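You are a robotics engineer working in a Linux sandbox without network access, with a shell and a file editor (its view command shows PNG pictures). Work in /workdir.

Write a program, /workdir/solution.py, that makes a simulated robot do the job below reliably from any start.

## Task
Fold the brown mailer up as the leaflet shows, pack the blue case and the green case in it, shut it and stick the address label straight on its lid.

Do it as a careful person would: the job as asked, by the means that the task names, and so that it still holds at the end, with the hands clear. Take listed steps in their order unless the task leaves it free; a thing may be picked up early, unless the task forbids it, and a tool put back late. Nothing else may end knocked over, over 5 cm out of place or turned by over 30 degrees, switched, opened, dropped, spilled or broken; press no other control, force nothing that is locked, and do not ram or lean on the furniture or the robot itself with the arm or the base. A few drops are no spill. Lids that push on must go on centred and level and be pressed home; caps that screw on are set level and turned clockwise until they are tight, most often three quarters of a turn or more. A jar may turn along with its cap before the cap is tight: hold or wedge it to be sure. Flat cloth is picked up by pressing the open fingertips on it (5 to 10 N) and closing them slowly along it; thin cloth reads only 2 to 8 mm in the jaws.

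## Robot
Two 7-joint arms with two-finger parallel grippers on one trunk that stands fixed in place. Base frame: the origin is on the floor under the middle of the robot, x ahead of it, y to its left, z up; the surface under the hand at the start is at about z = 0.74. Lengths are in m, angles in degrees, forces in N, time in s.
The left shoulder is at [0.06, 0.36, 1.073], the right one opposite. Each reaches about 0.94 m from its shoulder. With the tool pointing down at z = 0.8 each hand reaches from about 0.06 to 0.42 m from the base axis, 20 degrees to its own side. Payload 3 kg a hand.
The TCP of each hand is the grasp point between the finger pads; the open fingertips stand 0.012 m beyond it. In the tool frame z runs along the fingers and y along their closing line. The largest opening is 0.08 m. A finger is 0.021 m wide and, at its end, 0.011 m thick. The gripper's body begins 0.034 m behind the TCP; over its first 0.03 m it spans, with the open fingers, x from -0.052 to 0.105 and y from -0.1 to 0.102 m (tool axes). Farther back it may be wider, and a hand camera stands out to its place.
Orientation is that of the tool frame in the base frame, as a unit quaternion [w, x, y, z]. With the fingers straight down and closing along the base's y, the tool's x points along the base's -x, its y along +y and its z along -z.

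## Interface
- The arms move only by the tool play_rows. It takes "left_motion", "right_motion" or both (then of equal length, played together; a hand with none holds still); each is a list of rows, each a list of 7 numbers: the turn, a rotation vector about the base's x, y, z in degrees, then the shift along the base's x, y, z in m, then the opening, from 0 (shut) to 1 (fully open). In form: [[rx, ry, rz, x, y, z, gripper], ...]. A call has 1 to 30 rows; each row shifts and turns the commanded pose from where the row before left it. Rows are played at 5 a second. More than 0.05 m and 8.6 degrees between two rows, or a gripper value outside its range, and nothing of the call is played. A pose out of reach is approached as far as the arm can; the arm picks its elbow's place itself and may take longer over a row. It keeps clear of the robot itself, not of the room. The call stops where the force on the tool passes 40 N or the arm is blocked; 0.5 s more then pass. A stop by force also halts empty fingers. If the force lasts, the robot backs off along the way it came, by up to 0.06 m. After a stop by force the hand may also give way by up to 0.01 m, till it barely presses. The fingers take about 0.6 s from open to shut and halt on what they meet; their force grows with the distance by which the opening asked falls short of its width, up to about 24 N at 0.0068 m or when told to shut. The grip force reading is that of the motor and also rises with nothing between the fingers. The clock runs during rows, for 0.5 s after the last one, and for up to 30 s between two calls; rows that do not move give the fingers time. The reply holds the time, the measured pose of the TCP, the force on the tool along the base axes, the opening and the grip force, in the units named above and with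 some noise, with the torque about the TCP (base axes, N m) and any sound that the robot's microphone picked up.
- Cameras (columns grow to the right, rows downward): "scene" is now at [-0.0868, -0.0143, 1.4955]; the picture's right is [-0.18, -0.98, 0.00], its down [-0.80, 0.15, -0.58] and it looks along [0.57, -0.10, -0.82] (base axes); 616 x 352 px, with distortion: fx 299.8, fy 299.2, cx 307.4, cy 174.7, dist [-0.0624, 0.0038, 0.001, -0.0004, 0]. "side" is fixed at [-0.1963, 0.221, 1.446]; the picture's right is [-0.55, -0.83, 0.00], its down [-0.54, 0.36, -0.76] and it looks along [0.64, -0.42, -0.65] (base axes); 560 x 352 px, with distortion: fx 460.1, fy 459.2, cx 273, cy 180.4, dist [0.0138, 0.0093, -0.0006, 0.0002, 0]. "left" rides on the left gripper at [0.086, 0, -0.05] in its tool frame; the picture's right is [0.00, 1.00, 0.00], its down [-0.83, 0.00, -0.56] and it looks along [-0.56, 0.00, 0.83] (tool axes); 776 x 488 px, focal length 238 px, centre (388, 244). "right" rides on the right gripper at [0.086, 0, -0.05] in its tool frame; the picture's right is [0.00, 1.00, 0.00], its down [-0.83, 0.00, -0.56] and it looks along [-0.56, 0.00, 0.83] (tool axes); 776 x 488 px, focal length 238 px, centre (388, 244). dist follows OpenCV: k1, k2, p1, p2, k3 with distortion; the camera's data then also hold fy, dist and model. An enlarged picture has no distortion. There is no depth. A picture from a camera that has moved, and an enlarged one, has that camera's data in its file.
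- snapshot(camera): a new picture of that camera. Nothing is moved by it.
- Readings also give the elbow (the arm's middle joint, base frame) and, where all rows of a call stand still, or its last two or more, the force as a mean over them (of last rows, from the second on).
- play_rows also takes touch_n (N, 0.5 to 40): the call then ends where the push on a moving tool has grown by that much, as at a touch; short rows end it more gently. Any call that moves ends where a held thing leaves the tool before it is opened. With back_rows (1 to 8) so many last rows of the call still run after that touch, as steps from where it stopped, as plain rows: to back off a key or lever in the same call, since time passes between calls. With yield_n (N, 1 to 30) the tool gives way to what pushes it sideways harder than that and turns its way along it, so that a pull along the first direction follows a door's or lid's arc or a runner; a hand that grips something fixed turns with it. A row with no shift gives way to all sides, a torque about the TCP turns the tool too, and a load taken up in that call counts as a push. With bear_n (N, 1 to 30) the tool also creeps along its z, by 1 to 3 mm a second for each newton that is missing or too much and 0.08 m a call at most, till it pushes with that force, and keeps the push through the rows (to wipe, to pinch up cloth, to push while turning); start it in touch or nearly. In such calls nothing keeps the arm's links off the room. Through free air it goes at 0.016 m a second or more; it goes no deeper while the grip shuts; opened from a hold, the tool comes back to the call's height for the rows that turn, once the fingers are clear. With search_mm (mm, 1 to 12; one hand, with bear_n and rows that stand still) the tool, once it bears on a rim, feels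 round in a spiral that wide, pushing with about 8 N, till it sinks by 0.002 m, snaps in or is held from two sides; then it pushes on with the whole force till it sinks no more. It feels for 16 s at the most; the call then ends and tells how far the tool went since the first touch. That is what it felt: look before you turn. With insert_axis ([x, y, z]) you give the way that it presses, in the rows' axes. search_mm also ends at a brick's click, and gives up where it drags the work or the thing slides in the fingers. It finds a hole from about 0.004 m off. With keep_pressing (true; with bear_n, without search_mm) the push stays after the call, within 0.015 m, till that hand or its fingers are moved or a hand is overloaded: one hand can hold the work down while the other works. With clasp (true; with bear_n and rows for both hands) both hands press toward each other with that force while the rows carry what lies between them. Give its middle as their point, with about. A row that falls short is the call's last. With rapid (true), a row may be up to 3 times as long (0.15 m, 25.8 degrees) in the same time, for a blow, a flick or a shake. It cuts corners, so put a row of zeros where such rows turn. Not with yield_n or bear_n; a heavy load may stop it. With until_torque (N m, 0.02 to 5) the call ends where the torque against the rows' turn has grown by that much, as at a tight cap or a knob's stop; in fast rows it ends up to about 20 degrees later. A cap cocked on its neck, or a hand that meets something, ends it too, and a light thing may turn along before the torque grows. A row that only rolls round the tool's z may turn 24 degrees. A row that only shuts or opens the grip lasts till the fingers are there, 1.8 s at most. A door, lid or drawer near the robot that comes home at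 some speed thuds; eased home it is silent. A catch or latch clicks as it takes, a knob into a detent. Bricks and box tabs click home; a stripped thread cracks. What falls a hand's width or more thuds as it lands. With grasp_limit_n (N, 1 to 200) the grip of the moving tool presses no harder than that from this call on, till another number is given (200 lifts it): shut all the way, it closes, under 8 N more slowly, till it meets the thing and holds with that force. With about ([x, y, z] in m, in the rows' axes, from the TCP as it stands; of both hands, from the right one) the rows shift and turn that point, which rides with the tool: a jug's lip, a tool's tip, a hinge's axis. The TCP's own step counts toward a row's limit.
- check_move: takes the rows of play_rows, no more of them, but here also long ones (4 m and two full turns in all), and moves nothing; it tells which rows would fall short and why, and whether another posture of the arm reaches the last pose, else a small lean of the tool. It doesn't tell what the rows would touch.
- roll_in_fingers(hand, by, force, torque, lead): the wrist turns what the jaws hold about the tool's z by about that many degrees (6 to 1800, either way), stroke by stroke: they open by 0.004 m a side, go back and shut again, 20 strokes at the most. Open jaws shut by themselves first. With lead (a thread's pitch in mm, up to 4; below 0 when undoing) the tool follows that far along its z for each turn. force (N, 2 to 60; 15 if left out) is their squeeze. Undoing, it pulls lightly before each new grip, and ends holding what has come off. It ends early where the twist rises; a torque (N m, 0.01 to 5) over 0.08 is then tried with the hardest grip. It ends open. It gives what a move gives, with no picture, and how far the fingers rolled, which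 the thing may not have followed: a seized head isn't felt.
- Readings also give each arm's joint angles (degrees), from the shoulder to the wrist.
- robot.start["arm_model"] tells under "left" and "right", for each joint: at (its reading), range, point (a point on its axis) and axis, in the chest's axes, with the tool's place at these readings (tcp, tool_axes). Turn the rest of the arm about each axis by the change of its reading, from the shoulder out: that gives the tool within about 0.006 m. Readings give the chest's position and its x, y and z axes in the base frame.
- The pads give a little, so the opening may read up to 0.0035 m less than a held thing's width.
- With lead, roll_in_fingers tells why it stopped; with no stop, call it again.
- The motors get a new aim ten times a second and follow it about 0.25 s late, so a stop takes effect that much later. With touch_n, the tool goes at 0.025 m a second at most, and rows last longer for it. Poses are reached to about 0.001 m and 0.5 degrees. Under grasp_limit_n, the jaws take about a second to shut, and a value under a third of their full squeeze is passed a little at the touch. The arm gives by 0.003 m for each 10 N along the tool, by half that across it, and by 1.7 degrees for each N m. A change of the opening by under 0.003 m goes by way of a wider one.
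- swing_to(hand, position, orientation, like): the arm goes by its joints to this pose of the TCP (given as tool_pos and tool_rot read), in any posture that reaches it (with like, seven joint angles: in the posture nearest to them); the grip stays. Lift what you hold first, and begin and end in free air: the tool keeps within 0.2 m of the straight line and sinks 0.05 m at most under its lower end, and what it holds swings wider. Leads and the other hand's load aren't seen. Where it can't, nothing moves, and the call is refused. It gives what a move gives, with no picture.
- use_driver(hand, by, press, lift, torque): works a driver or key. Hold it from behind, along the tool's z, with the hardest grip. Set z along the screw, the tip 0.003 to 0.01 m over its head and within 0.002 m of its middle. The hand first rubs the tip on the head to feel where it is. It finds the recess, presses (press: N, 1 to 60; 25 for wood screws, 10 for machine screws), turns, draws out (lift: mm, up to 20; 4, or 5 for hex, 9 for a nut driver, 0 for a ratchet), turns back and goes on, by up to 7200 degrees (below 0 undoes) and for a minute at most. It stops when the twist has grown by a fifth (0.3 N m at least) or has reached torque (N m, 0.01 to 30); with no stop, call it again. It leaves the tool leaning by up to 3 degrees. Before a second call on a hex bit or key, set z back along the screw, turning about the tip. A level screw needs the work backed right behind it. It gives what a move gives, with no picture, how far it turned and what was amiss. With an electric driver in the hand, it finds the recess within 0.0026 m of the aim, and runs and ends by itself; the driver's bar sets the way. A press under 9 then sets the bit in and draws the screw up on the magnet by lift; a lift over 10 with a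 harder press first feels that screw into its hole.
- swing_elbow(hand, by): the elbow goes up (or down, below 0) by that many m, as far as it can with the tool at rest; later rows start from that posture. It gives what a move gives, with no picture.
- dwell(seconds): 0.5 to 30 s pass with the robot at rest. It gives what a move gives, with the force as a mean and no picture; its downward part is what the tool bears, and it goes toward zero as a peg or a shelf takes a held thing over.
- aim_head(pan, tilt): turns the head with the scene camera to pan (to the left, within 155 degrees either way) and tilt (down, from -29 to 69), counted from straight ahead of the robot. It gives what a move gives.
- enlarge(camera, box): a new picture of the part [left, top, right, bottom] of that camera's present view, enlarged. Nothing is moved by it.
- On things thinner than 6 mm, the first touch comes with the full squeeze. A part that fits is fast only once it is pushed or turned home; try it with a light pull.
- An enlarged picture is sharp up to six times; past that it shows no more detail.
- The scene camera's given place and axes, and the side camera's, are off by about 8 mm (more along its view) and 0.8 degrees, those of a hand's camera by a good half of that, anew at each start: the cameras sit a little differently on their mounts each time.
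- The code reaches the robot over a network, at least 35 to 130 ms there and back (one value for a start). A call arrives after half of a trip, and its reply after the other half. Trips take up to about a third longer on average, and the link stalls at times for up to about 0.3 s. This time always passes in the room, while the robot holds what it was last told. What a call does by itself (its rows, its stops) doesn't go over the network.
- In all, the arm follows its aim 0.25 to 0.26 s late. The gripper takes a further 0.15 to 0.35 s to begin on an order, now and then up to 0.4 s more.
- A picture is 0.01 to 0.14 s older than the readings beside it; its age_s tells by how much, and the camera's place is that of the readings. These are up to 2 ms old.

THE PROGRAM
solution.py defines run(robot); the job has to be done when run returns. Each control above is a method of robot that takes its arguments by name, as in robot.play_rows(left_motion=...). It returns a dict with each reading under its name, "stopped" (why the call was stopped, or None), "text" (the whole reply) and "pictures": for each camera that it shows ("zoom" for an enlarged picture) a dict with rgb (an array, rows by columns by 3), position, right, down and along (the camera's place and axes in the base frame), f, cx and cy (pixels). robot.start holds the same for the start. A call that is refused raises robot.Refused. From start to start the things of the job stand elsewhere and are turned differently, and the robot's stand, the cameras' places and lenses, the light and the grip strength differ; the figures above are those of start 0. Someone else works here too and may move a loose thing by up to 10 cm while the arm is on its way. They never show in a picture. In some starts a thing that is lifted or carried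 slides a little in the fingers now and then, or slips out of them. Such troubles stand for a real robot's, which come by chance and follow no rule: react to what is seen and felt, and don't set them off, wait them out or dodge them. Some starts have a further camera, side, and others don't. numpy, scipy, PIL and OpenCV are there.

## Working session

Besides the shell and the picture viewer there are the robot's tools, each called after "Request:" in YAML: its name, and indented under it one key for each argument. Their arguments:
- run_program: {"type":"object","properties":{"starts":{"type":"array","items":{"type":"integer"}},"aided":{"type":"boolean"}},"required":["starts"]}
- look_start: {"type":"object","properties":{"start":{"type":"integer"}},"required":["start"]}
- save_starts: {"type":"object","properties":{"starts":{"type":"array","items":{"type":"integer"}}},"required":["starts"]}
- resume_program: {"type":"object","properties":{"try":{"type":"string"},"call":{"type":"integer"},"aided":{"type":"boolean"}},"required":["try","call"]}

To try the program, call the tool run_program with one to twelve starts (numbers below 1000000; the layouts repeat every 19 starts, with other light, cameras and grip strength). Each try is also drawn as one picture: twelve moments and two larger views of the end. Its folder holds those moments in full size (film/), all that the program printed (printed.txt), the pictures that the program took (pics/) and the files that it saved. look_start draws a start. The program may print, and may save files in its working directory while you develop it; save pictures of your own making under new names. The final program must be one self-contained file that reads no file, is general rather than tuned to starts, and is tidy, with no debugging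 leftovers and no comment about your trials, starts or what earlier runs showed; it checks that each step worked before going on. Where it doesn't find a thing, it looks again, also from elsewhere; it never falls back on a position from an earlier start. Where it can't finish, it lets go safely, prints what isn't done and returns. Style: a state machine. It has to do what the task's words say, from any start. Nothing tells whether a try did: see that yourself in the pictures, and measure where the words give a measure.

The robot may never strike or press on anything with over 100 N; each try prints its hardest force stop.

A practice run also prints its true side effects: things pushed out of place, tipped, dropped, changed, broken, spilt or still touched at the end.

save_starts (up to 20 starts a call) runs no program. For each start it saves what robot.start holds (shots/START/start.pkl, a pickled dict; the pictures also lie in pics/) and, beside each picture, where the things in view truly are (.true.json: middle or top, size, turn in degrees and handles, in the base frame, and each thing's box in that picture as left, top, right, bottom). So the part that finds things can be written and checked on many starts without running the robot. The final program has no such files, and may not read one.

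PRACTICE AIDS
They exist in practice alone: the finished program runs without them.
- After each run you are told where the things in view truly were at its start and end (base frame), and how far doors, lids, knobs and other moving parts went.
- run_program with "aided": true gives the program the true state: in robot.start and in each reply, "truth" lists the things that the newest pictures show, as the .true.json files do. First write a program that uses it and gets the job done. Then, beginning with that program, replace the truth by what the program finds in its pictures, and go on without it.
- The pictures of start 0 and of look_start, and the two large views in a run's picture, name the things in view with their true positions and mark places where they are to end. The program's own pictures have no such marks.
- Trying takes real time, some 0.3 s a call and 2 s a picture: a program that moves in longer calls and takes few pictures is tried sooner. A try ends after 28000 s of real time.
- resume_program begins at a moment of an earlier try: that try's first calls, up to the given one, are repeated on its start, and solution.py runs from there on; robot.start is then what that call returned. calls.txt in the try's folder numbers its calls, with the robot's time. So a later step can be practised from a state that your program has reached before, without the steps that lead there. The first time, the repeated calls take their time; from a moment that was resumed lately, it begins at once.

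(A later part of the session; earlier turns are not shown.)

Request:
run_program:
  starts: [4,9,0,14,2,8,11,16,5,6]
  aided: true

```text
start 4: the program ran to its end; ended at 333 s after 286 calls; force stops 4, the hardest at 40 N; side effects: none; picture: runs/065_start4/film.png
truly, at the start (base frame, m): brown mailer middle [0.342, -0.054, 0.741], turned -113.0 degrees; case middle [0.504, 0.095, 0.748], turned 81.0 degrees; brown mailer inside top [0.346, -0.055, 0.743], turned -113.0 degrees; case middle [0.417, 0.22, 0.748], turned -35.0 degrees; address label middle [0.513, -0.339, 0.815], turned -90.0 degrees; label feeder middle [0.563, -0.339, 0.777], turned -90.0 degrees; leaflet middle [0.777, -0.147, 0.873], turned -93.0 degrees; brown mailer right lid wing middle [0.442, -0.196, 0.741], turned to 0.0 degrees (shut 90.0, open 0.0); brown mailer tuck flap middle [0.542, -0.137, 0.741], turned to -0.0 degrees (shut 90.0, open 0.0); brown mailer left inner wall middle [0.41, 0.109, 0.741], turned to -0.0 degrees (shut 90.0, open 0.0); brown mailer left wall top middle [0.398, 0.08, 0.741], turned to -0.0 degrees (shut 90.0, open 0.0); brown mailer left back ear middle [0.448, 0.01, 0.741], turned to 0.0 degrees (shut 90.0, open 0.0); brown mailer left lid wing middle [0.514, -0.025, 0.741], turned to 0.0 degrees (shut 90.0, open 0.0); brown mailer left outer wall middle [0.386, 0.05, 0.741], turned to -0.0 degrees (shut 90.0, open 0.0); brown mailer lid middle [0.478, -0.111, 0.741], turned to -0.0 degrees (shut 90.0, open 0.0); brown mailer right back ear middle [0.371, -0.174, 0.741], turned to 0.0 degrees (shut 90.0, open 0.0)
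truly, at the end (base frame, m): brown mailer middle [0.365, 0.034, 0.742], turned -94.0 degrees; case middle [0.704, 0.236, 0.748], turned 90.0 degrees; brown mailer inside top [0.369, 0.033, 0.743], turned -94.0 degrees; case middle [0.625, 0.237, 0.748], turned -91.0 degrees; address label middle [0.513, -0.339, 0.815], turned -90.0 degrees; guide pin middle [0.34, 0.365, 0.792], turned -90.0 degrees; small black plate middle [0.455, 0.375, 0.76], turned -90.0 degrees; guide pin middle [0.29, 0.365, 0.792], turned -90.0 degrees; label feeder middle [0.563, -0.339, 0.777], turned -90.0 degrees; small black plate middle [0.455, 0.455, 0.76], turned -90.0 degrees; ribbed rest middle [0.455, 0.415, 0.748], turned -90.0 degrees; pin block middle [0.315, 0.365, 0.752], turned -90.0 degrees; brown mailer left inner wall middle [0.378, 0.209, 0.742], turned to -0.0 degrees (shut 90.0, open 0.0); gripper head middle [0.555, 0.545, 0.793], turned -90.0 degrees; brown mailer left wall top middle [0.376, 0.178, 0.742], turned to 0.2 degrees (shut 90.0, open 0.0); brown mailer left outer wall middle [0.373, 0.146, 0.742], turned to 0.1 degrees (shut 90.0, open 0.0)
truly, parts that move: brown mailer right lid wing turns from 90 (shut) to 0 (open) degrees: 0 at the start, 0 to 0 on the way, 0 at the end; brown mailer tuck flap turns from 90 (shut) to 0 (open) degrees: -0 at the start, -0 to -0 on the way, -0 at the end; brown mailer left inner wall turns from 90 (shut) to 0 (open) degrees: -0 at the start, -0 to -0 on the way, -0 at the end; brown mailer left wall top turns from 90 (shut) to 0 (open) degrees: -0 at the start, -0 to -0 on the way, -0 at the end; brown mailer left back ear turns from 90 (shut) to 0 (open) degrees: 0 at the start, 0 to 0 on the way, 0 at the end;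 brown mailer left lid wing turns from 90 (shut) to 0 (open) degrees: 0 at the start, 0 to 0 on the way, 0 at the end; brown mailer left outer wall turns from 90 (shut) to 0 (open) degrees: -0 at the start, -0 to -0 on the way, 0 at the end; brown mailer lid turns from 90 (shut) to 0 (open) degrees: -0 at the start, -0 to -0 on the way, -0 at the end
Not done: raising the front wall; raising the tuck flap; sta

start 9: the program ran to its end; ended at 1040 s after 846 calls; force stops 1, the hardest at 40 N; side effects: none; picture: runs/065_start9/film.png
truly, at the start (base frame, m): brown mailer middle [0.452, -0.288, 0.742], turned 23.0 degrees; case middle [0.349, 0.041, 0.748], turned -102.0 degrees; brown mailer inside top [0.451, -0.285, 0.743], turned 23.0 degrees; case middle [0.536, 0.036, 0.748], turned -21.0 degrees; address label middle [0.549, -0.439, 0.815], turned -118.0 degrees; brown mailer left front ear middle [0.389, -0.394, 0.742], turned to -0.0 degrees (shut 90.0, open 0.0); label feeder middle [0.593, -0.462, 0.777], turned -118.0 degrees; brown mailer front wall middle [0.481, -0.357, 0.742], turned to -0.0 degrees (shut 90.0, open 0.0); brown mailer left outer wall middle [0.349, -0.332, 0.742], turned to -0.0 degrees (shut 90.0, open 0.0); brown mailer left wall top middle [0.319, -0.345, 0.742], turned to -0.0 degrees (shut 90.0, open 0.0); brown mailer left inner wall middle [0.29, -0.357, 0.742], turned to -0.0 degrees (shut 90.0, open 0.0); brown mailer right front ear middle [0.572, -0.317, 0.742], turned to -0.0 degrees (shut 90.0, open 0.0); brown mailer tuck flap middle [0.368, -0.089, 0.742], turned to 0.0 degrees (shut 90.0, open 0.0); brown mailer left back ear middle [0.332, -0.26, 0.742], turned to 0.0 degrees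 (shut 90.0, open 0.0); brown mailer right lid wing middle [0.48, -0.117, 0.742], turned to -0.0 degrees (shut 90.0, open 0.0); brown mailer lid middle [0.395, -0.153, 0.742], turned to -0.0 degrees (shut 90.0, open 0.0)
truly, at the end (base frame, m): brown mailer middle [0.454, -0.132, 0.741], turned -84.0 degrees; case middle [0.452, -0.137, 0.751], turned -88.0 degrees; brown mailer inside top [0.457, -0.131, 0.743], turned -84.0 degrees; case middle [0.457, -0.135, 0.767], turned -86.0 degrees; address label middle [0.451, -0.149, 0.798], turned -84.0 degrees; guide pin middle [0.39, 0.265, 0.792], turned -90.0 degrees; guide pin middle [0.34, 0.265, 0.792], turned -90.0 degrees; brown mailer right wall top middle [0.462, -0.211, 0.799], turned to 93.1 degrees (shut 90.0, open 0.0); small black plate middle [0.505, 0.355, 0.76], turned -90.0 degrees; small black plate middle [0.505, 0.275, 0.76], turned -90.0 degrees; brown mailer right front ear middle [0.433, -0.214, 0.771], turned to 89.3 degrees (shut 90.0, open 0.0); brown mailer right outer wall middle [0.462, -0.215, 0.771], turned to 89.5 degrees (shut 90.0, open 0.0); brown mailer right lid wing middle [0.467, -0.201, 0.776], turned to 94.0 degrees (shut 90.0, open 0.0); brown mailer right inner wall middle [0.462, -0.208, 0.771], turned to 86.2 degrees (shut 90.0, open 0.0); pin block middle [0.365, 0.265, 0.752], turned -90.0 degrees; ribbed rest middle [0.505, 0.315, 0.748], turned -90.0 degrees
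truly, parts that move: brown mailer left front ear turns from 90 (shut) to 0 (open) degrees: -0 at the start, -0 to -0 on the way, 0 at the end; brown mailer front wall turns from 90 (shut) to 0 (open) degrees: -0 at the start, -0 to -0 on the way, -0 at the end; brown mailer left outer wall turns from 90 (shut) to 0 (open) degrees: -0 at the start, -0 to -0 on the way, -0 at the end; brown mailer left wall top turns from 90 (shut) to 0 (open) degrees: -0 at the start, -0 to -0 on the way, -0 at the end; brown mailer left inner wall turns from 90 (shut) to 0 (open) degrees: -0 at the start, -0 to -0 on the way, -0 at the end; brown mailer right front ear turns from 90 (shut) to 0 (open) degrees: -0 at the start, -0 to -0 on the way, 0 at the end; brown mailer tuck flap turns from 90 (shut) to 0 (open) degrees: 0 at the start, 0 to 0 on the way, 0 at the end; brown mailer left back ear turns from 90 (shut) to 0 (open) degrees: 0 at the start, 0 to 0 on the way, 0 at the end
The mailer is folded, packed, shut and labelled.

start 0: the program ran to its end; ended at 316 s after 271 calls; force stops 4, the hardest at 40 N; side effects: none; picture: runs/065_start0/film.png
truly, at the start (base frame, m): brown mailer middle [0.468, -0.281, 0.742], turned 6.0 degrees; case middle [0.357, 0.013, 0.748], turned -111.0 degrees; brown mailer inside top [0.467, -0.277, 0.743], turned 6.0 degrees; case middle [0.529, 0.172, 0.748], turned -144.0 degrees; address label middle [0.456, -0.49, 0.815], turned -77.0 degrees; label feeder middle [0.505, -0.479, 0.777], turned -77.0 degrees; brown mailer left front ear middle [0.377, -0.365, 0.742], turned to -0.0 degrees (shut 90.0, open 0.0); brown mailer front wall middle [0.476, -0.355, 0.742], turned to -0.0 degrees (shut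 90.0, open 0.0); brown mailer tuck flap middle [0.443, -0.066, 0.742], turned to 0.0 degrees (shut 90.0, open 0.0); brown mailer left outer wall middle [0.356, -0.294, 0.742], turned to -0.0 degrees (shut 90.0, open 0.0); brown mailer lid middle [0.451, -0.135, 0.742], turned to -0.0 degrees (shut 90.0, open 0.0); brown mailer right lid wing middle [0.543, -0.125, 0.742], turned to -0.0 degrees (shut 90.0, open 0.0); brown mailer left wall top middle [0.324, -0.297, 0.742], turned to -0.0 degrees (shut 90.0, open 0.0); brown mailer left inner wall middle [0.292, -0.301, 0.742], turned to -0.0 degrees (shut 90.0, open 0.0); brown mailer right front ear middle [0.575, -0.342, 0.742], turned to -0.0 degrees (shut 90.0, open 0.0); brown mailer left back ear middle [0.361, -0.22, 0.742], turned to 0.0 degrees (shut 90.0, open 0.0)
truly, at the end (base frame, m): brown mailer middle [0.364, -0.003, 0.742], turned -90.0 degrees; case middle [0.624, 0.2, 0.748], turned -90.0 degrees; brown mailer inside top [0.368, -0.003, 0.743], turned -90.0 degrees; case middle [0.705, 0.202, 0.748], turned -90.0 degrees; address label middle [0.456, -0.49, 0.815], turned -77.0 degrees; brown mailer tuck flap middle [0.58, -0.004, 0.745], turned to 7.6 degrees (shut 90.0, open 0.0); brown mailer lid middle [0.511, -0.004, 0.742], turned to 0.2 degrees (shut 90.0, open 0.0); brown mailer left lid wing middle [0.511, 0.089, 0.742], turned to 0.3 degrees (shut 90.0, open 0.0); brown mailer back wall middle [0.438, -0.003, 0.742], turned to -0.0 degrees (shut 90.0, open 0.0); brown mailer right lid wing middle [0.51, -0.096, 0.742], turned to 1.3 degrees (shut 90.0, open 0.0); brown mailer left back ear middle [0.437, 0.096, 0.742], turned to 0.1 degrees (shut 90.0, open 0.0); brown mailer right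 back ear middle [0.436, -0.103, 0.742], turned to 1.3 degrees (shut 90.0, open 0.0); brown mailer left outer wall middle [0.364, 0.11, 0.742], turned to -0.0 degrees (shut 90.0, open 0.0); brown mailer left wall top middle [0.364, 0.142, 0.742], turned to 0.2 degrees (shut 90.0, open 0.0); leaflet middle [0.842, -0.041, 0.873], turned -99.0 degrees; brown mailer right outer wall middle [0.363, -0.115, 0.742], turned to 0.7 degrees (shut 90.0, open 0.0)
truly, parts that move: brown mailer left front ear turns from 90 (shut) to 0 (open) degrees: -0 at the start, -0 to -0 on the way, 0 at the end; brown mailer front wall turns from 90 (shut) to 0 (open) degrees: -0 at the start, -0 to -0 on the way, -0 at the end; brown mailer tuck flap turns from 90 (shut) to 0 (open) degrees: 0 at the start, 0 to 0 on the way, 0 at the end; brown mailer left outer wall turns from 90 (shut) to 0 (open) degrees: -0 at the start, -0 to -0 on the way, -0 at the end; brown mailer lid turns from 90 (shut) to 0 (open) degrees: -0 at the start, -0 to -0 on the way, -0 at the end; brown mailer right lid wing turns from 90 (shut) to 0 (open) degrees: -0 at the start, -0 to -0 on the way, -0 at the end; brown mailer left wall top turns from 90 (shut) to 0 (open) degrees: -0 at the start, -0 to -0 on the way, -0 at the end; brown mailer left inner wall turns from 90 (shut) to 0 (open) degrees: -0 at the start, -0 to -0 on the way, -0 at the end
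Not done: raising the tuck flap; standing the back wall up;

start 14: the program ran to its end; ended at 245 s after 208 calls; force stops 0; side effects: none; picture: runs/065_start14/film.png
truly, at the start (base frame, m): brown mailer middle [0.484, -0.229, 0.742], turned -41.0 degrees; case middle [0.378, 0.09, 0.748], turned -46.0 degrees; brown mailer inside top [0.486, -0.226, 0.743], turned -41.0 degrees; case middle [0.495, 0.079, 0.748], turned -124.0 degrees; address label middle [0.551, -0.466, 0.815], turned -80.0 degrees; label feeder middle [0.601, -0.457, 0.777], turned -80.0 degrees; leaflet middle [0.781, -0.055, 0.873], turned -76.0 degrees; brown mailer right front ear middle [0.51, -0.35, 0.742], turned to -0.0 degrees (shut 90.0, open 0.0); brown mailer front wall middle [0.434, -0.285, 0.742], turned to -0.0 degrees (shut 90.0, open 0.0); brown mailer right wall top middle [0.592, -0.325, 0.742], turned to 0.0 degrees (shut 90.0, open 0.0); brown mailer right outer wall middle [0.568, -0.304, 0.742], turned to 0.1 degrees (shut 90.0, open 0.0); brown mailer right inner wall middle [0.616, -0.346, 0.742], turned to 0.0 degrees (shut 90.0, open 0.0); brown mailer tuck flap middle [0.627, -0.067, 0.742], turned to -0.0 degrees (shut 90.0, open 0.0); brown mailer left lid wing middle [0.511, -0.058, 0.742], turned to 0.2 degrees (shut 90.0, open 0.0); brown mailer lid middle [0.581, -0.119, 0.742], turned to 0.0 degrees (shut 90.0, open 0.0); brown mailer left front ear middle [0.361, -0.218, 0.742], turned to 0.0 degrees (shut 90.0, open 0.0)
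truly, at the end (base frame, m): brown mailer middle [0.363, -0.022, 0.742], turned -90.0 degrees; case middle [0.626, 0.181, 0.748], turned -90.0 degrees; brown mailer inside top [0.367, -0.022, 0.743], turned -90.0 degrees; case middle [0.705, 0.181, 0.748], turned -90.0 degrees; address label middle [0.551, -0.466, 0.815], turned -80.0 degrees; brown mailer tuck flap middle [0.579, -0.023, 0.744], turned to 6.0 degrees (shut 90.0, open 0.0); brown mailer lid middle [0.51, -0.023, 0.742], turned to 0.1 degrees (shut 90.0, open 0.0); brown mailer left lid wing middle [0.51, 0.07, 0.742], turned to 0.2 degrees (shut 90.0, open 0.0); brown mailer back wall middle [0.437, -0.022, 0.742], turned to -0.1 degrees (shut 90.0, open 0.0); brown mailer right lid wing middle [0.509, -0.116, 0.742], turned to 1.3 degrees (shut 90.0, open 0.0); brown mailer left back ear middle [0.436, 0.077, 0.742], turned to 0.2 degrees (shut 90.0, open 0.0); brown mailer right back ear middle [0.435, -0.122, 0.742], turned to 1.3 degrees (shut 90.0, open 0.0); leaflet middle [0.855, -0.026, 0.873], turned -96.0 degrees; brown mailer right inner wall middle [0.361, -0.198, 0.742], turned to 0.0 degrees (shut 90.0, open 0.0); label feeder middle [0.601, -0.457, 0.777], turned -80.0 degrees; brown mailer left outer wall middle [0.364, 0.091, 0.742], turned to 0.2 degrees (shut 90.0, open 0.0)
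truly, parts that move: brown mailer right front ear turns from 90 (shut) to 0 (open) degrees: -0 at the start, -0 to -0 on the way, -0 at the end; brown mailer front wall turns from 90 (shut) to 0 (open) degrees: -0 at the start, -0 to -0 on the way, -0 at the end; brown mailer right wall top turns from 90 (shut) to 0 (open) degrees: 0 at the start, 0 to 0 on the way, 0 at the end; brown mailer right outer wall turns from 90 (shut) to 0 (open) degrees: 0.1 at the start, 0.1 to 0.1 on the way, 0.1 at the end; brown mailer right inner wall turns from 90 (shut) to 0 (open) degrees: 0 at the start, 0 to 0 on the way, 0 at the end; brown mailer tuck flap turns from 90 (shut) to 0 (open) degrees: -0 at the start, -0 to -0 on the way, -0 at the end; brown mailer left lid wing turns from 90 (shut) to 0 (open) degrees: 0.2 at the start, 0.2 to 0.2 on the way, 0.2 at the end; brown mailer lid turns from 90 (shut) to 0 (open) degrees: 0 at the start, 0 to 0 on the way, 0 at the end
Not done: raising the tuck flap; standing the back wall up;

start 2: the program ran to its end; ended at 958 s after 807 calls; force stops 1, the hardest at 40 N; side effects: none; picture: runs/065_start2/film.png
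truly, at the start (base frame, m): brown mailer middle [0.56, -0.1, 0.742], turned -161.0 degrees; case middle [0.498, 0.273, 0.748], turned 46.0 degrees; brown mailer inside top [0.562, -0.104, 0.743], turned -161.0 degrees; case middle [0.46, 0.135, 0.748], turned 155.0 degrees; address label middle [0.571, -0.422, 0.815], turned -104.0 degrees; guide pin middle [0.49, 0.365, 0.792], turned -90.0 degrees; small black plate middle [0.605, 0.375, 0.76], turned -90.0 degrees; guide pin middle [0.44, 0.365, 0.792], turned -90.0 degrees; brown mailer lid middle [0.608, -0.239, 0.742], turned to -0.0 degrees (shut 90.0, open 0.0); brown mailer tuck flap middle [0.631, -0.305, 0.742], turned to 0.0 degrees (shut 90.0, open 0.0); label feeder middle [0.619, -0.434, 0.777], turned -104.0 degrees; ribbed rest middle [0.605, 0.415, 0.748], turned -90.0 degrees; brown mailer right lid wing middle [0.52, -0.269, 0.742], turned to -0.0 degrees (shut 90.0, open 0.0); pin block middle [0.465, 0.365, 0.752], turned -90.0 degrees; brown mailer back wall middle [0.585, -0.17, 0.742], turned to -0.1 degrees (shut 90.0, open 0.0); brown mailer left lid wing middle [0.696, -0.209, 0.742], turned to -0.0 degrees (shut 90.0, open 0.0)
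truly, at the end (base frame, m): brown mailer middle [0.46, -0.027, 0.742], turned -75.0 degrees; case middle [0.705, 0.246, 0.748], turned 90.0 degrees; brown mailer inside top [0.464, -0.026, 0.743], turned -75.0 degrees; case middle [0.625, 0.247, 0.748], turned 90.0 degrees; address label middle [0.571, -0.422, 0.815], turned -104.0 degrees; guide pin middle [0.44, 0.365, 0.792], turned -90.0 degrees; guide pin middle [0.49, 0.365, 0.792], turned -90.0 degrees; pin block middle [0.465, 0.365, 0.752], turned -90.0 degrees; brown mailer right lid wing middle [0.531, -0.104, 0.843], turned to 0.4 degrees (shut 90.0, open 0.0); small black plate middle [0.605, 0.375, 0.76], turned -90.0 degrees; brown mailer left lid wing middle [0.482, 0.075, 0.843], turned to 1.7 degrees (shut 90.0, open 0.0); label feeder middle [0.619, -0.434, 0.777], turned -104.0 degrees; brown mailer right wall top middle [0.481, -0.104, 0.799], turned to 95.0 degrees (shut 90.0, open 0.0); brown mailer left inner wall middle [0.43, 0.084, 0.814], turned to 100.9 degrees (shut 90.0, open 0.0); small black plate middle [0.605, 0.455, 0.76], turned -90.0 degrees; ribbed rest middle [0.605, 0.415, 0.748], turned -90.0 degrees
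truly, parts that move: brown mailer lid turns from 90 (shut) to 0 (open) degrees: -0 at the start, -0 to -0 on the way, -0 at the end; brown mailer tuck flap turns from 90 (shut) to 0 (open) degrees: 0 at the start, 0 to 0 on the way, 0 at the end; brown mailer right lid wing turns from 90 (shut) to 0 (open) degrees: -0 at the start, -0 to -0 on the way, -0 at the end; brown mailer back wall turns from 90 (shut) to 0 (open) degrees: -0.1 at the start, -0.1 to -0.1 on the way, -0.1 at the end; brown mailer left lid wing turns from 90 (shut) to 0 (open) degrees: -0 at the start, -0 to -0 on the way, 0 at the end; brown mailer right back ear turns from 90 (shut) to 0 (open) degrees: -0 at the start, -0 to -0 on the way, -0 at the end; brown mailer right inner wall turns from 90 (shut) to 0 (open) degrees: -0 at the start, -0 to -0 on the way, -0 at the end; brown mailer right wall top turns from 90 (shut) to 0 (open) degrees: -0 at the start, -0 to -0 on the way, -0 at the end
Not done: rolling the left side in; packing the cases; foldi

start 8: the program ran to its end; ended at 822 s after 684 calls; force stops 4, the hardest at 62 N; side effects: none; picture: runs/065_start8/film.png
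truly, at the start (base frame, m): brown mailer middle [0.528, -0.121, 0.741], turned -104.0 degrees; case middle [0.734, 0.2, 0.748], turned 80.0 degrees; brown mailer inside top [0.532, -0.122, 0.743], turned -104.0 degrees; case middle [0.669, 0.064, 0.748], turned -111.0 degrees; address label middle [0.65, -0.473, 0.815], turned -63.0 degrees; brown mailer left inner wall middle [0.571, 0.051, 0.741], turned to -0.0 degrees (shut 90.0, open 0.0); guide pin middle [0.54, 0.315, 0.792], turned -90.0 degrees; brown mailer left wall top middle [0.563, 0.02, 0.741], turned to -0.0 degrees (shut 90.0, open 0.0); small black plate middle [0.655, 0.325, 0.76], turned -90.0 degrees; guide pin middle [0.49, 0.315, 0.792], turned -90.0 degrees; brown mailer left outer wall middle [0.555, -0.011, 0.741], turned to -0.0 degrees (shut 90.0, open 0.0); brown mailer left back ear middle [0.623, -0.042, 0.741], turned to 0.0 degrees (shut 90.0, open 0.0); pin block middle [0.515, 0.315, 0.752], turned -90.0 degrees; brown mailer right inner wall middle [0.486, -0.292, 0.741], turned to -0.0 degrees (shut 90.0, open 0.0); brown mailer right wall top middle [0.494, -0.261, 0.741], turned to -0.0 degrees (shut 90.0, open 0.0); brown mailer right back ear middle [0.575, -0.235, 0.741], turned to 0.0 degrees (shut 90.0, open 0.0)
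truly, at the end (base frame, m): brown mailer middle [0.472, -0.135, 0.741], turned -88.0 degrees; case middle [0.471, -0.139, 0.751], turned 87.0 degrees; brown mailer inside top [0.476, -0.135, 0.743], turned -88.0 degrees; case middle [0.494, 0.14, 0.789], turned -115.0 degrees; address label middle [0.65, -0.473, 0.815], turned -63.0 degrees; guide pin middle [0.49, 0.315, 0.792], turned -90.0 degrees; guide pin middle [0.54, 0.315, 0.792], turned -90.0 degrees; brown mailer right lid wing middle [0.562, -0.224, 0.834], turned to 2.4 degrees (shut 90.0, open 0.0); brown mailer right wall top middle [0.475, -0.215, 0.799], turned to 94.7 degrees (shut 90.0, open 0.0); brown mailer right front ear middle [0.448, -0.216, 0.77], turned to 89.3 degrees (shut 90.0, open 0.0); brown mailer right outer wall middle [0.475, -0.218, 0.771], turned to 89.5 degrees (shut 90.0, open 0.0); pin block middle [0.515, 0.315, 0.752], turned -90.0 degrees; brown mailer right inner wall middle [0.475, -0.211, 0.771], turned to 84.6 degrees (shut 90.0, open 0.0); brown mailer tuck flap middle [0.587, -0.131, 0.898], turned to 0.0 degrees (shut 90.0, open 0.0); brown mailer right back ear middle [0.514, -0.213, 0.775], turned to 89.7 degrees (shut 90.0, open 0.0); brown mailer lid middle [0.56, -0.132, 0.834], turned to 1.8 degrees (shut 90.0, open 0.0)
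truly, parts that move: brown mailer left inner wall turns from 90 (shut) to 0 (open) degrees: -0 at the start, -0 to -0 on the way, -0 at the end; brown mailer left wall top turns from 90 (shut) to 0 (open) degrees: -0 at the start, -0 to -0 on the way, -0 at the end; brown mailer left outer wall turns from 90 (shut) to 0 (open) degrees: -0 at the start, -0 to -0 on the way, -0 at the end; brown mailer left back ear turns from 90 (shut) to 0 (open) degrees: 0 at the start, 0 to 0 on the way, 0 at the end; brown mailer right inner wall turns from 90 (shut) to 0 (open) degrees: -0 at the start, -0 to -0 on the way, -0 at the end; brown mailer right wall top turns from 90 (shut) to 0 (open) degrees: -0 at the start, -0 to -0 on the way, -0 at the end; brown mailer right back ear turns from 90 (shut) to 0 (open) degrees: 0 at the start, 0 to 0 on the way, 0 at the end; brown mailer right outer wall turns from 90 (shut) to 0 (open) degrees: -0 at the start, -0 to -0 on the way, -0 at the end
Not done: packing the cases; folding the lid's left wing; fo

start 11: the program ran to its end; ended at 776 s after 658 calls; force stops 0; side effects: none; picture: runs/065_start11/film.png
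truly, at the start (base frame, m): brown mailer middle [0.574, -0.162, 0.742], turned -42.0 degrees; case middle [0.523, 0.212, 0.748], turned -62.0 degrees; brown mailer inside top [0.577, -0.159, 0.743], turned -42.0 degrees; case middle [0.684, 0.151, 0.748], turned 144.0 degrees; address label middle [0.561, -0.444, 0.815], turned -69.0 degrees; brown mailer left lid wing middle [0.602, 0.009, 0.742], turned to -0.0 degrees (shut 90.0, open 0.0); guide pin middle [0.49, 0.365, 0.792], turned -90.0 degrees; guide pin middle [0.54, 0.365, 0.792], turned -90.0 degrees; brown mailer left back ear middle [0.548, -0.042, 0.742], turned to 0.0 degrees (shut 90.0, open 0.0); brown mailer left inner wall middle [0.442, -0.045, 0.742], turned to -0.0 degrees (shut 90.0, open 0.0); brown mailer left wall top middle [0.466, -0.066, 0.742], turned to -0.0 degrees (shut 90.0, open 0.0); label feeder middle [0.608, -0.426, 0.777], turned -69.0 degrees; brown mailer front wall middle [0.525, -0.218, 0.742], turned to -0.0 degrees (shut 90.0, open 0.0); pin block middle [0.515, 0.365, 0.752], turned -90.0 degrees; brown mailer left outer wall middle [0.49, -0.087, 0.742], turned to -0.0 degrees (shut 90.0, open 0.0); brown mailer right front ear middle [0.6, -0.283, 0.742], turned to -0.0 degrees (shut 90.0, open 0.0)
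truly, at the end (base frame, m): brown mailer middle [0.495, -0.042, 0.742], turned -85.0 degrees; case middle [0.655, 0.246, 0.748], turned -90.0 degrees; brown mailer inside top [0.499, -0.042, 0.743], turned -85.0 degrees; case middle [0.736, 0.249, 0.748], turned 90.0 degrees; address label middle [0.561, -0.444, 0.815], turned -69.0 degrees; guide pin middle [0.49, 0.365, 0.792], turned -90.0 degrees; guide pin middle [0.54, 0.365, 0.792], turned -90.0 degrees; pin block middle [0.515, 0.365, 0.752], turned -90.0 degrees; label feeder middle [0.608, -0.426, 0.777], turned -69.0 degrees; brown mailer right lid wing middle [0.578, -0.128, 0.839], turned to 4.5 degrees (shut 90.0, open 0.0); brown mailer right wall top middle [0.502, -0.122, 0.799], turned to 94.5 degrees (shut 90.0, open 0.0); brown mailer right front ear middle [0.475, -0.124, 0.77], turned to 89.3 degrees (shut 90.0, open 0.0); brown mailer right outer wall middle [0.502, -0.126, 0.771], turned to 89.5 degrees (shut 90.0, open 0.0); brown mailer right inner wall middle [0.502, -0.118, 0.771], turned to 84.8 degrees (shut 90.0, open 0.0); nest tray middle [0.515, 0.54, 0.757], turned -90.0 degrees; small black plate middle [0.655, 0.375, 0.76], turned -90.0 degrees
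truly, parts that move: brown mailer left lid wing turns from 90 (shut) to 0 (open) degrees: -0 at the start, -0 to -0 on the way, -0 at the end; brown mailer left back ear turns from 90 (shut) to 0 (open) degrees: 0 at the start, 0 to 0 on the way, 0 at the end; brown mailer left inner wall turns from 90 (shut) to 0 (open) degrees: -0 at the start, -0 to -0 on the way, -0 at the end; brown mailer left wall top turns from 90 (shut) to 0 (open) degrees: -0 at the start, -0 to -0 on the way, -0 at the end; brown mailer front wall turns from 90 (shut) to 0 (open) degrees: -0 at the start, -0 to -0 on the way, -0 at the end; brown mailer left outer wall turns from 90 (shut) to 0 (open) degrees: -0 at the start, -0 to -0 on the way, -0 at the end; brown mailer right front ear turns from 90 (shut) to 0 (open) degrees: -0 at the start, -0 to -0 on the way, 0 at the end; brown mailer left front ear turns from 90 (shut) to 0 (open) degrees: -0 at the start, -0 to -0 on the way, -0 at the end
Not done: raising the left side; rolling the left side in; p

start 16: the program ran to its end; ended at 1160 s after 1042 calls; force stops 2, the hardest at 44 N; side effects: order label on the floor; picture: runs/065_start16/film.png
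truly, at the start (base frame, m): brown mailer middle [0.612, -0.153, 0.742], turned -59.0 degrees; case middle [0.623, 0.162, 0.748], turned -140.0 degrees; brown mailer inside top [0.615, -0.151, 0.743], turned -59.0 degrees; case middle [0.512, 0.279, 0.748], turned 19.0 degrees; address label middle [0.496, -0.402, 0.815], turned -59.0 degrees; label feeder middle [0.539, -0.377, 0.777], turned -59.0 degrees; brown mailer right front ear middle [0.601, -0.276, 0.742], turned to -0.0 degrees (shut 90.0, open 0.0); brown mailer front wall middle [0.548, -0.191, 0.742], turned to -0.0 degrees (shut 90.0, open 0.0); brown mailer right outer wall middle [0.67, -0.249, 0.742], turned to -0.0 degrees (shut 90.0, open 0.0); brown mailer right wall top middle [0.687, -0.277, 0.742], turned to -0.0 degrees (shut 90.0, open 0.0); brown mailer left lid wing middle [0.689, 0.003, 0.742], turned to -0.0 degrees (shut 90.0, open 0.0); brown mailer right inner wall middle [0.703, -0.303, 0.742], turned to -0.0 degrees (shut 90.0, open 0.0); guide pin middle [0.54, 0.365, 0.792], turned -90.0 degrees; brown mailer left back ear middle [0.622, -0.03, 0.742], turned to 0.0 degrees (shut 90.0, open 0.0); brown mailer left inner wall middle [0.52, -0.002, 0.742], turned to -0.0 degrees (shut 90.0, open 0.0); small black plate middle [0.655, 0.375, 0.76], turned -90.0 degrees
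truly, at the end (base frame, m): brown mailer middle [0.301, -0.061, 0.074], turned -121.0 degrees; case middle [0.314, -0.085, 0.026], turned -120.0 degrees; brown mailer inside top [0.299, -0.06, 0.071], turned -121.0 degrees; case middle [0.359, -0.081, 0.011], turned 63.0 degrees; address label middle [0.267, -0.037, 0.028], turned -121.0 degrees; guide pin middle [0.49, 0.365, 0.792], turned -89.0 degrees; guide pin middle [0.54, 0.365, 0.792], turned -90.0 degrees; label feeder middle [0.539, -0.377, 0.777], turned -59.0 degrees; pin block middle [0.515, 0.365, 0.752], turned -90.0 degrees; small black plate middle [0.655, 0.375, 0.76], turned -90.0 degrees; nest tray middle [0.515, 0.54, 0.757], turned -90.0 degrees; small black plate middle [0.655, 0.455, 0.76], turned -90.0 degrees; ribbed rest middle [0.655, 0.415, 0.748], turned -90.0 degrees; gripper head middle [0.755, 0.545, 0.793], turned -90.0 degrees
truly, parts that move: brown mailer right front ear turns from 90 (shut) to 0 (open) degrees: -0 at the start, -0 to -0 on the way, 0 at the end; brown mailer front wall turns from 90 (shut) to 0 (open) degrees: -0 at the start, -0 to -0 on the way, -0 at the end; brown mailer right outer wall turns from 90 (shut) to 0 (open) degrees: -0 at the start, -0 to -0 on the way, -0 at the end; brown mailer right wall top turns from 90 (shut) to 0 (open) degrees: -0 at the start, -0 to -0 on the way, -0 at the end; brown mailer left lid wing turns from 90 (shut) to 0 (open) degrees: -0 at the start, -0 to -0 on the way, -0 at the end; brown mailer right inner wall turns from 90 (shut) to 0 (open) degrees: -0 at the start, -0 to -0 on the way, -0 at the end; brown mailer left back ear turns from 90 (shut) to 0 (open) degrees: 0 at the start, 0 to 0 on the way, 0 at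 the end; brown mailer left inner wall turns from 90 (shut) to 0 (open) degrees: -0 at the start, -0 to -0 on the way, -0 at the end
The mailer is folded, packed, shut and labelled.

start 5: the program ran to its end; ended at 802 s after 689 calls; force stops 3, the hardest at 40 N; side effects: none; picture: runs/065_start5/film.png
truly, at the start (base frame, m): brown mailer middle [0.398, -0.176, 0.741], turned -92.0 degrees; case middle [0.599, 0.186, 0.748], turned -107.0 degrees; brown mailer inside top [0.402, -0.176, 0.743], turned -92.0 degrees; case middle [0.582, 0.045, 0.748], turned 56.0 degrees; address label middle [0.416, -0.479, 0.815], turned -68.0 degrees; label feeder middle [0.463, -0.461, 0.777], turned -68.0 degrees; brown mailer right inner wall middle [0.392, -0.352, 0.741], turned to -0.0 degrees (shut 90.0, open 0.0); brown mailer right wall top middle [0.393, -0.321, 0.741], turned to -0.0 degrees (shut 90.0, open 0.0); brown mailer right outer wall middle [0.395, -0.288, 0.741], turned to -0.0 degrees (shut 90.0, open 0.0); brown mailer right back ear middle [0.468, -0.278, 0.741], turned to 0.0 degrees (shut 90.0, open 0.0); brown mailer right front ear middle [0.322, -0.273, 0.741], turned to -0.0 degrees (shut 90.0, open 0.0); brown mailer left lid wing middle [0.548, -0.088, 0.741], turned to 0.0 degrees (shut 90.0, open 0.0); brown mailer right lid wing middle [0.542, -0.274, 0.741], turned to 0.0 degrees (shut 90.0, open 0.0); brown mailer left back ear middle [0.474, -0.079, 0.741], turned to 0.0 degrees (shut 90.0, open 0.0); brown mailer tuck flap middle [0.615, -0.183, 0.741], turned to -0.0 degrees (shut 90.0, open 0.0); brown mailer back wall middle [0.473, -0.178, 0.741], turned to -0.0 degrees (shut 90.0, open 0.0)
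truly, at the end (base frame, m): brown mailer middle [0.455, -0.055, 0.742], turned -97.0 degrees; case middle [0.704, 0.189, 0.748], turned -90.0 degrees; brown mailer inside top [0.459, -0.055, 0.743], turned -97.0 degrees; case middle [0.624, 0.188, 0.748], turned 90.0 degrees; address label middle [0.416, -0.479, 0.815], turned -68.0 degrees; guide pin middle [0.44, 0.315, 0.792], turned -90.0 degrees; guide pin middle [0.39, 0.315, 0.792], turned -90.0 degrees; brown mailer right lid wing middle [0.494, -0.153, 0.843], turned to 2.7 degrees (shut 90.0, open 0.0); pin block middle [0.415, 0.315, 0.752], turned -90.0 degrees; brown mailer right inner wall middle [0.442, -0.165, 0.812], turned to 78.9 degrees (shut 90.0, open 0.0); label feeder middle [0.463, -0.461, 0.777], turned -68.0 degrees; brown mailer right wall top middle [0.44, -0.179, 0.786], turned to -0.3 degrees (shut 90.0, open 0.0); small black plate middle [0.555, 0.325, 0.76], turned -90.0 degrees; small black plate middle [0.555, 0.405, 0.76], turned -90.0 degrees; ribbed rest middle [0.555, 0.365, 0.748], turned -90.0 degrees; brown mailer tuck flap middle [0.505, -0.061, 0.912], turned to -0.6 degrees (shut 90.0, open 0.0)
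truly, parts that move: brown mailer right inner wall turns from 90 (shut) to 0 (open) degrees: -0 at the start, -0 to -0 on the way, -0 at the end; brown mailer right wall top turns from 90 (shut) to 0 (open) degrees: -0 at the start, -0 to -0 on the way, -0 at the end; brown mailer right outer wall turns from 90 (shut) to 0 (open) degrees: -0 at the start, -0 to -0 on the way, 0 at the end; brown mailer right back ear turns from 90 (shut) to 0 (open) degrees: 0 at the start, 0 to 0 on the way, 0 at the end; brown mailer right front ear turns from 90 (shut) to 0 (open) degrees: -0 at the start, -0 to -0 on the way, -0 at the end; brown mailer left lid wing turns from 90 (shut) to 0 (open) degrees: 0 at the start, 0 to 0 on the way, 0 at the end; brown mailer right lid wing turns from 90 (shut) to 0 (open) degrees: 0 at the start, 0 to 0 on the way, 0 at the end; brown mailer left back ear turns from 90 (shut) to 0 (open) degrees: 0 at the start, 0 to 0 on the way, 0 at the end
Not done: rolling the right side in; folding the left ears i

start 6: the program ran to its end; ended at 930 s after 788 calls; force stops 5, the hardest at 56 N; side effects: none; picture: runs/065_start6/film.png
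truly, at the start (base frame, m): brown mailer middle [0.631, -0.062, 0.742], turned -117.0 degrees; case middle [0.731, 0.275, 0.748], turned 156.0 degrees; brown mailer inside top [0.635, -0.064, 0.743], turned -117.0 degrees; case middle [0.781, 0.133, 0.748], turned -16.0 degrees; address label middle [0.797, -0.39, 0.815], turned -119.0 degrees; guide pin middle [0.59, 0.365, 0.792], turned -90.0 degrees; guide pin middle [0.64, 0.365, 0.792], turned -90.0 degrees; pin block middle [0.615, 0.365, 0.752], turned -90.0 degrees; brown mailer left front ear middle [0.612, 0.059, 0.742], turned to -0.0 degrees (shut 90.0, open 0.0); brown mailer right inner wall middle [0.551, -0.22, 0.742], turned to -0.0 degrees (shut 90.0, open 0.0); brown mailer right wall top middle [0.566, -0.192, 0.742], turned to -0.0 degrees (shut 90.0, open 0.0); brown mailer right back ear middle [0.651, -0.184, 0.742], turned to -0.0 degrees (shut 90.0, open 0.0); brown mailer right lid wing middle [0.72, -0.212, 0.742], turned to -0.0 degrees (shut 90.0, open 0.0); brown mailer right outer wall middle [0.58, -0.163, 0.742], turned to -0.0 degrees (shut 90.0, open 0.0); brown mailer left inner wall middle [0.711, 0.095, 0.742], turned to -0.0 degrees (shut 90.0, open 0.0); brown mailer left wall top middle [0.697, 0.067, 0.742], turned to -0.0 degrees (shut 90.0, open 0.0)
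truly, at the end (base frame, m): brown mailer middle [0.543, -0.075, 0.741], turned -80.0 degrees; case middle [0.543, -0.074, 0.751], turned -85.0 degrees; brown mailer inside top [0.547, -0.074, 0.743], turned -80.0 degrees; case middle [0.542, -0.075, 0.767], turned -83.0 degrees; address label middle [0.797, -0.39, 0.815], turned -119.0 degrees; guide pin middle [0.59, 0.365, 0.792], turned -90.0 degrees; guide pin middle [0.64, 0.365, 0.792], turned -90.0 degrees; brown mailer right wall top middle [0.557, -0.154, 0.799], turned to 92.9 degrees (shut 90.0, open 0.0); brown mailer right front ear middle [0.529, -0.158, 0.771], turned to 89.3 degrees (shut 90.0, open 0.0); pin block middle [0.615, 0.365, 0.752], turned -90.0 degrees; brown mailer right lid wing middle [0.56, -0.143, 0.789], turned to 93.5 degrees (shut 90.0, open 0.0); brown mailer right outer wall middle [0.558, -0.157, 0.771], turned to 89.5 degrees (shut 90.0, open 0.0); brown mailer right inner wall middle [0.557, -0.15, 0.771], turned to 86.4 degrees (shut 90.0, open 0.0); brown mailer right back ear middle [0.586, -0.148, 0.771], turned to 89.3 degrees (shut 90.0, open 0.0); brown mailer tuck flap middle [0.504, -0.081, 0.795], turned to 91.3 degrees (shut 90.0, open 0.0); brown mailer lid middle [0.552, -0.073, 0.81], turned to 81.8 degrees (shut 90.0, open 0.0)
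truly, parts that move: brown mailer left front ear turns from 90 (shut) to 0 (open) degrees: -0 at the start, -0 to -0 on the way, -0 at the end; brown mailer right inner wall turns from 90 (shut) to 0 (open) degrees: -0 at the start, -0 to -0 on the way, -0 at the end; brown mailer right wall top turns from 90 (shut) to 0 (open) degrees: -0 at the start, -0 to -0 on the way, -0 at the end; brown mailer right back ear turns from 90 (shut) to 0 (open) degrees: -0 at the start, -0 to -0 on the way, -0 at the end; brown mailer right lid wing turns from 90 (shut) to 0 (open) degrees: -0 at the start, -0 to -0 on the way, -0 at the end; brown mailer right outer wall turns from 90 (shut) to 0 (open) degrees: -0 at the start, -0 to -0 on the way, 0 at the end; brown mailer left inner wall turns from 90 (shut) to 0 (open) degrees: -0 at the start, -0 to -0 on the way, -0 at the end; brown mailer left wall top turns from 90 (shut) to 0 (open) degrees: -0 at the start, -0 to -0 on the way, -0 at the end
Not done: shutting the lid; sticking the label on; pressing
```

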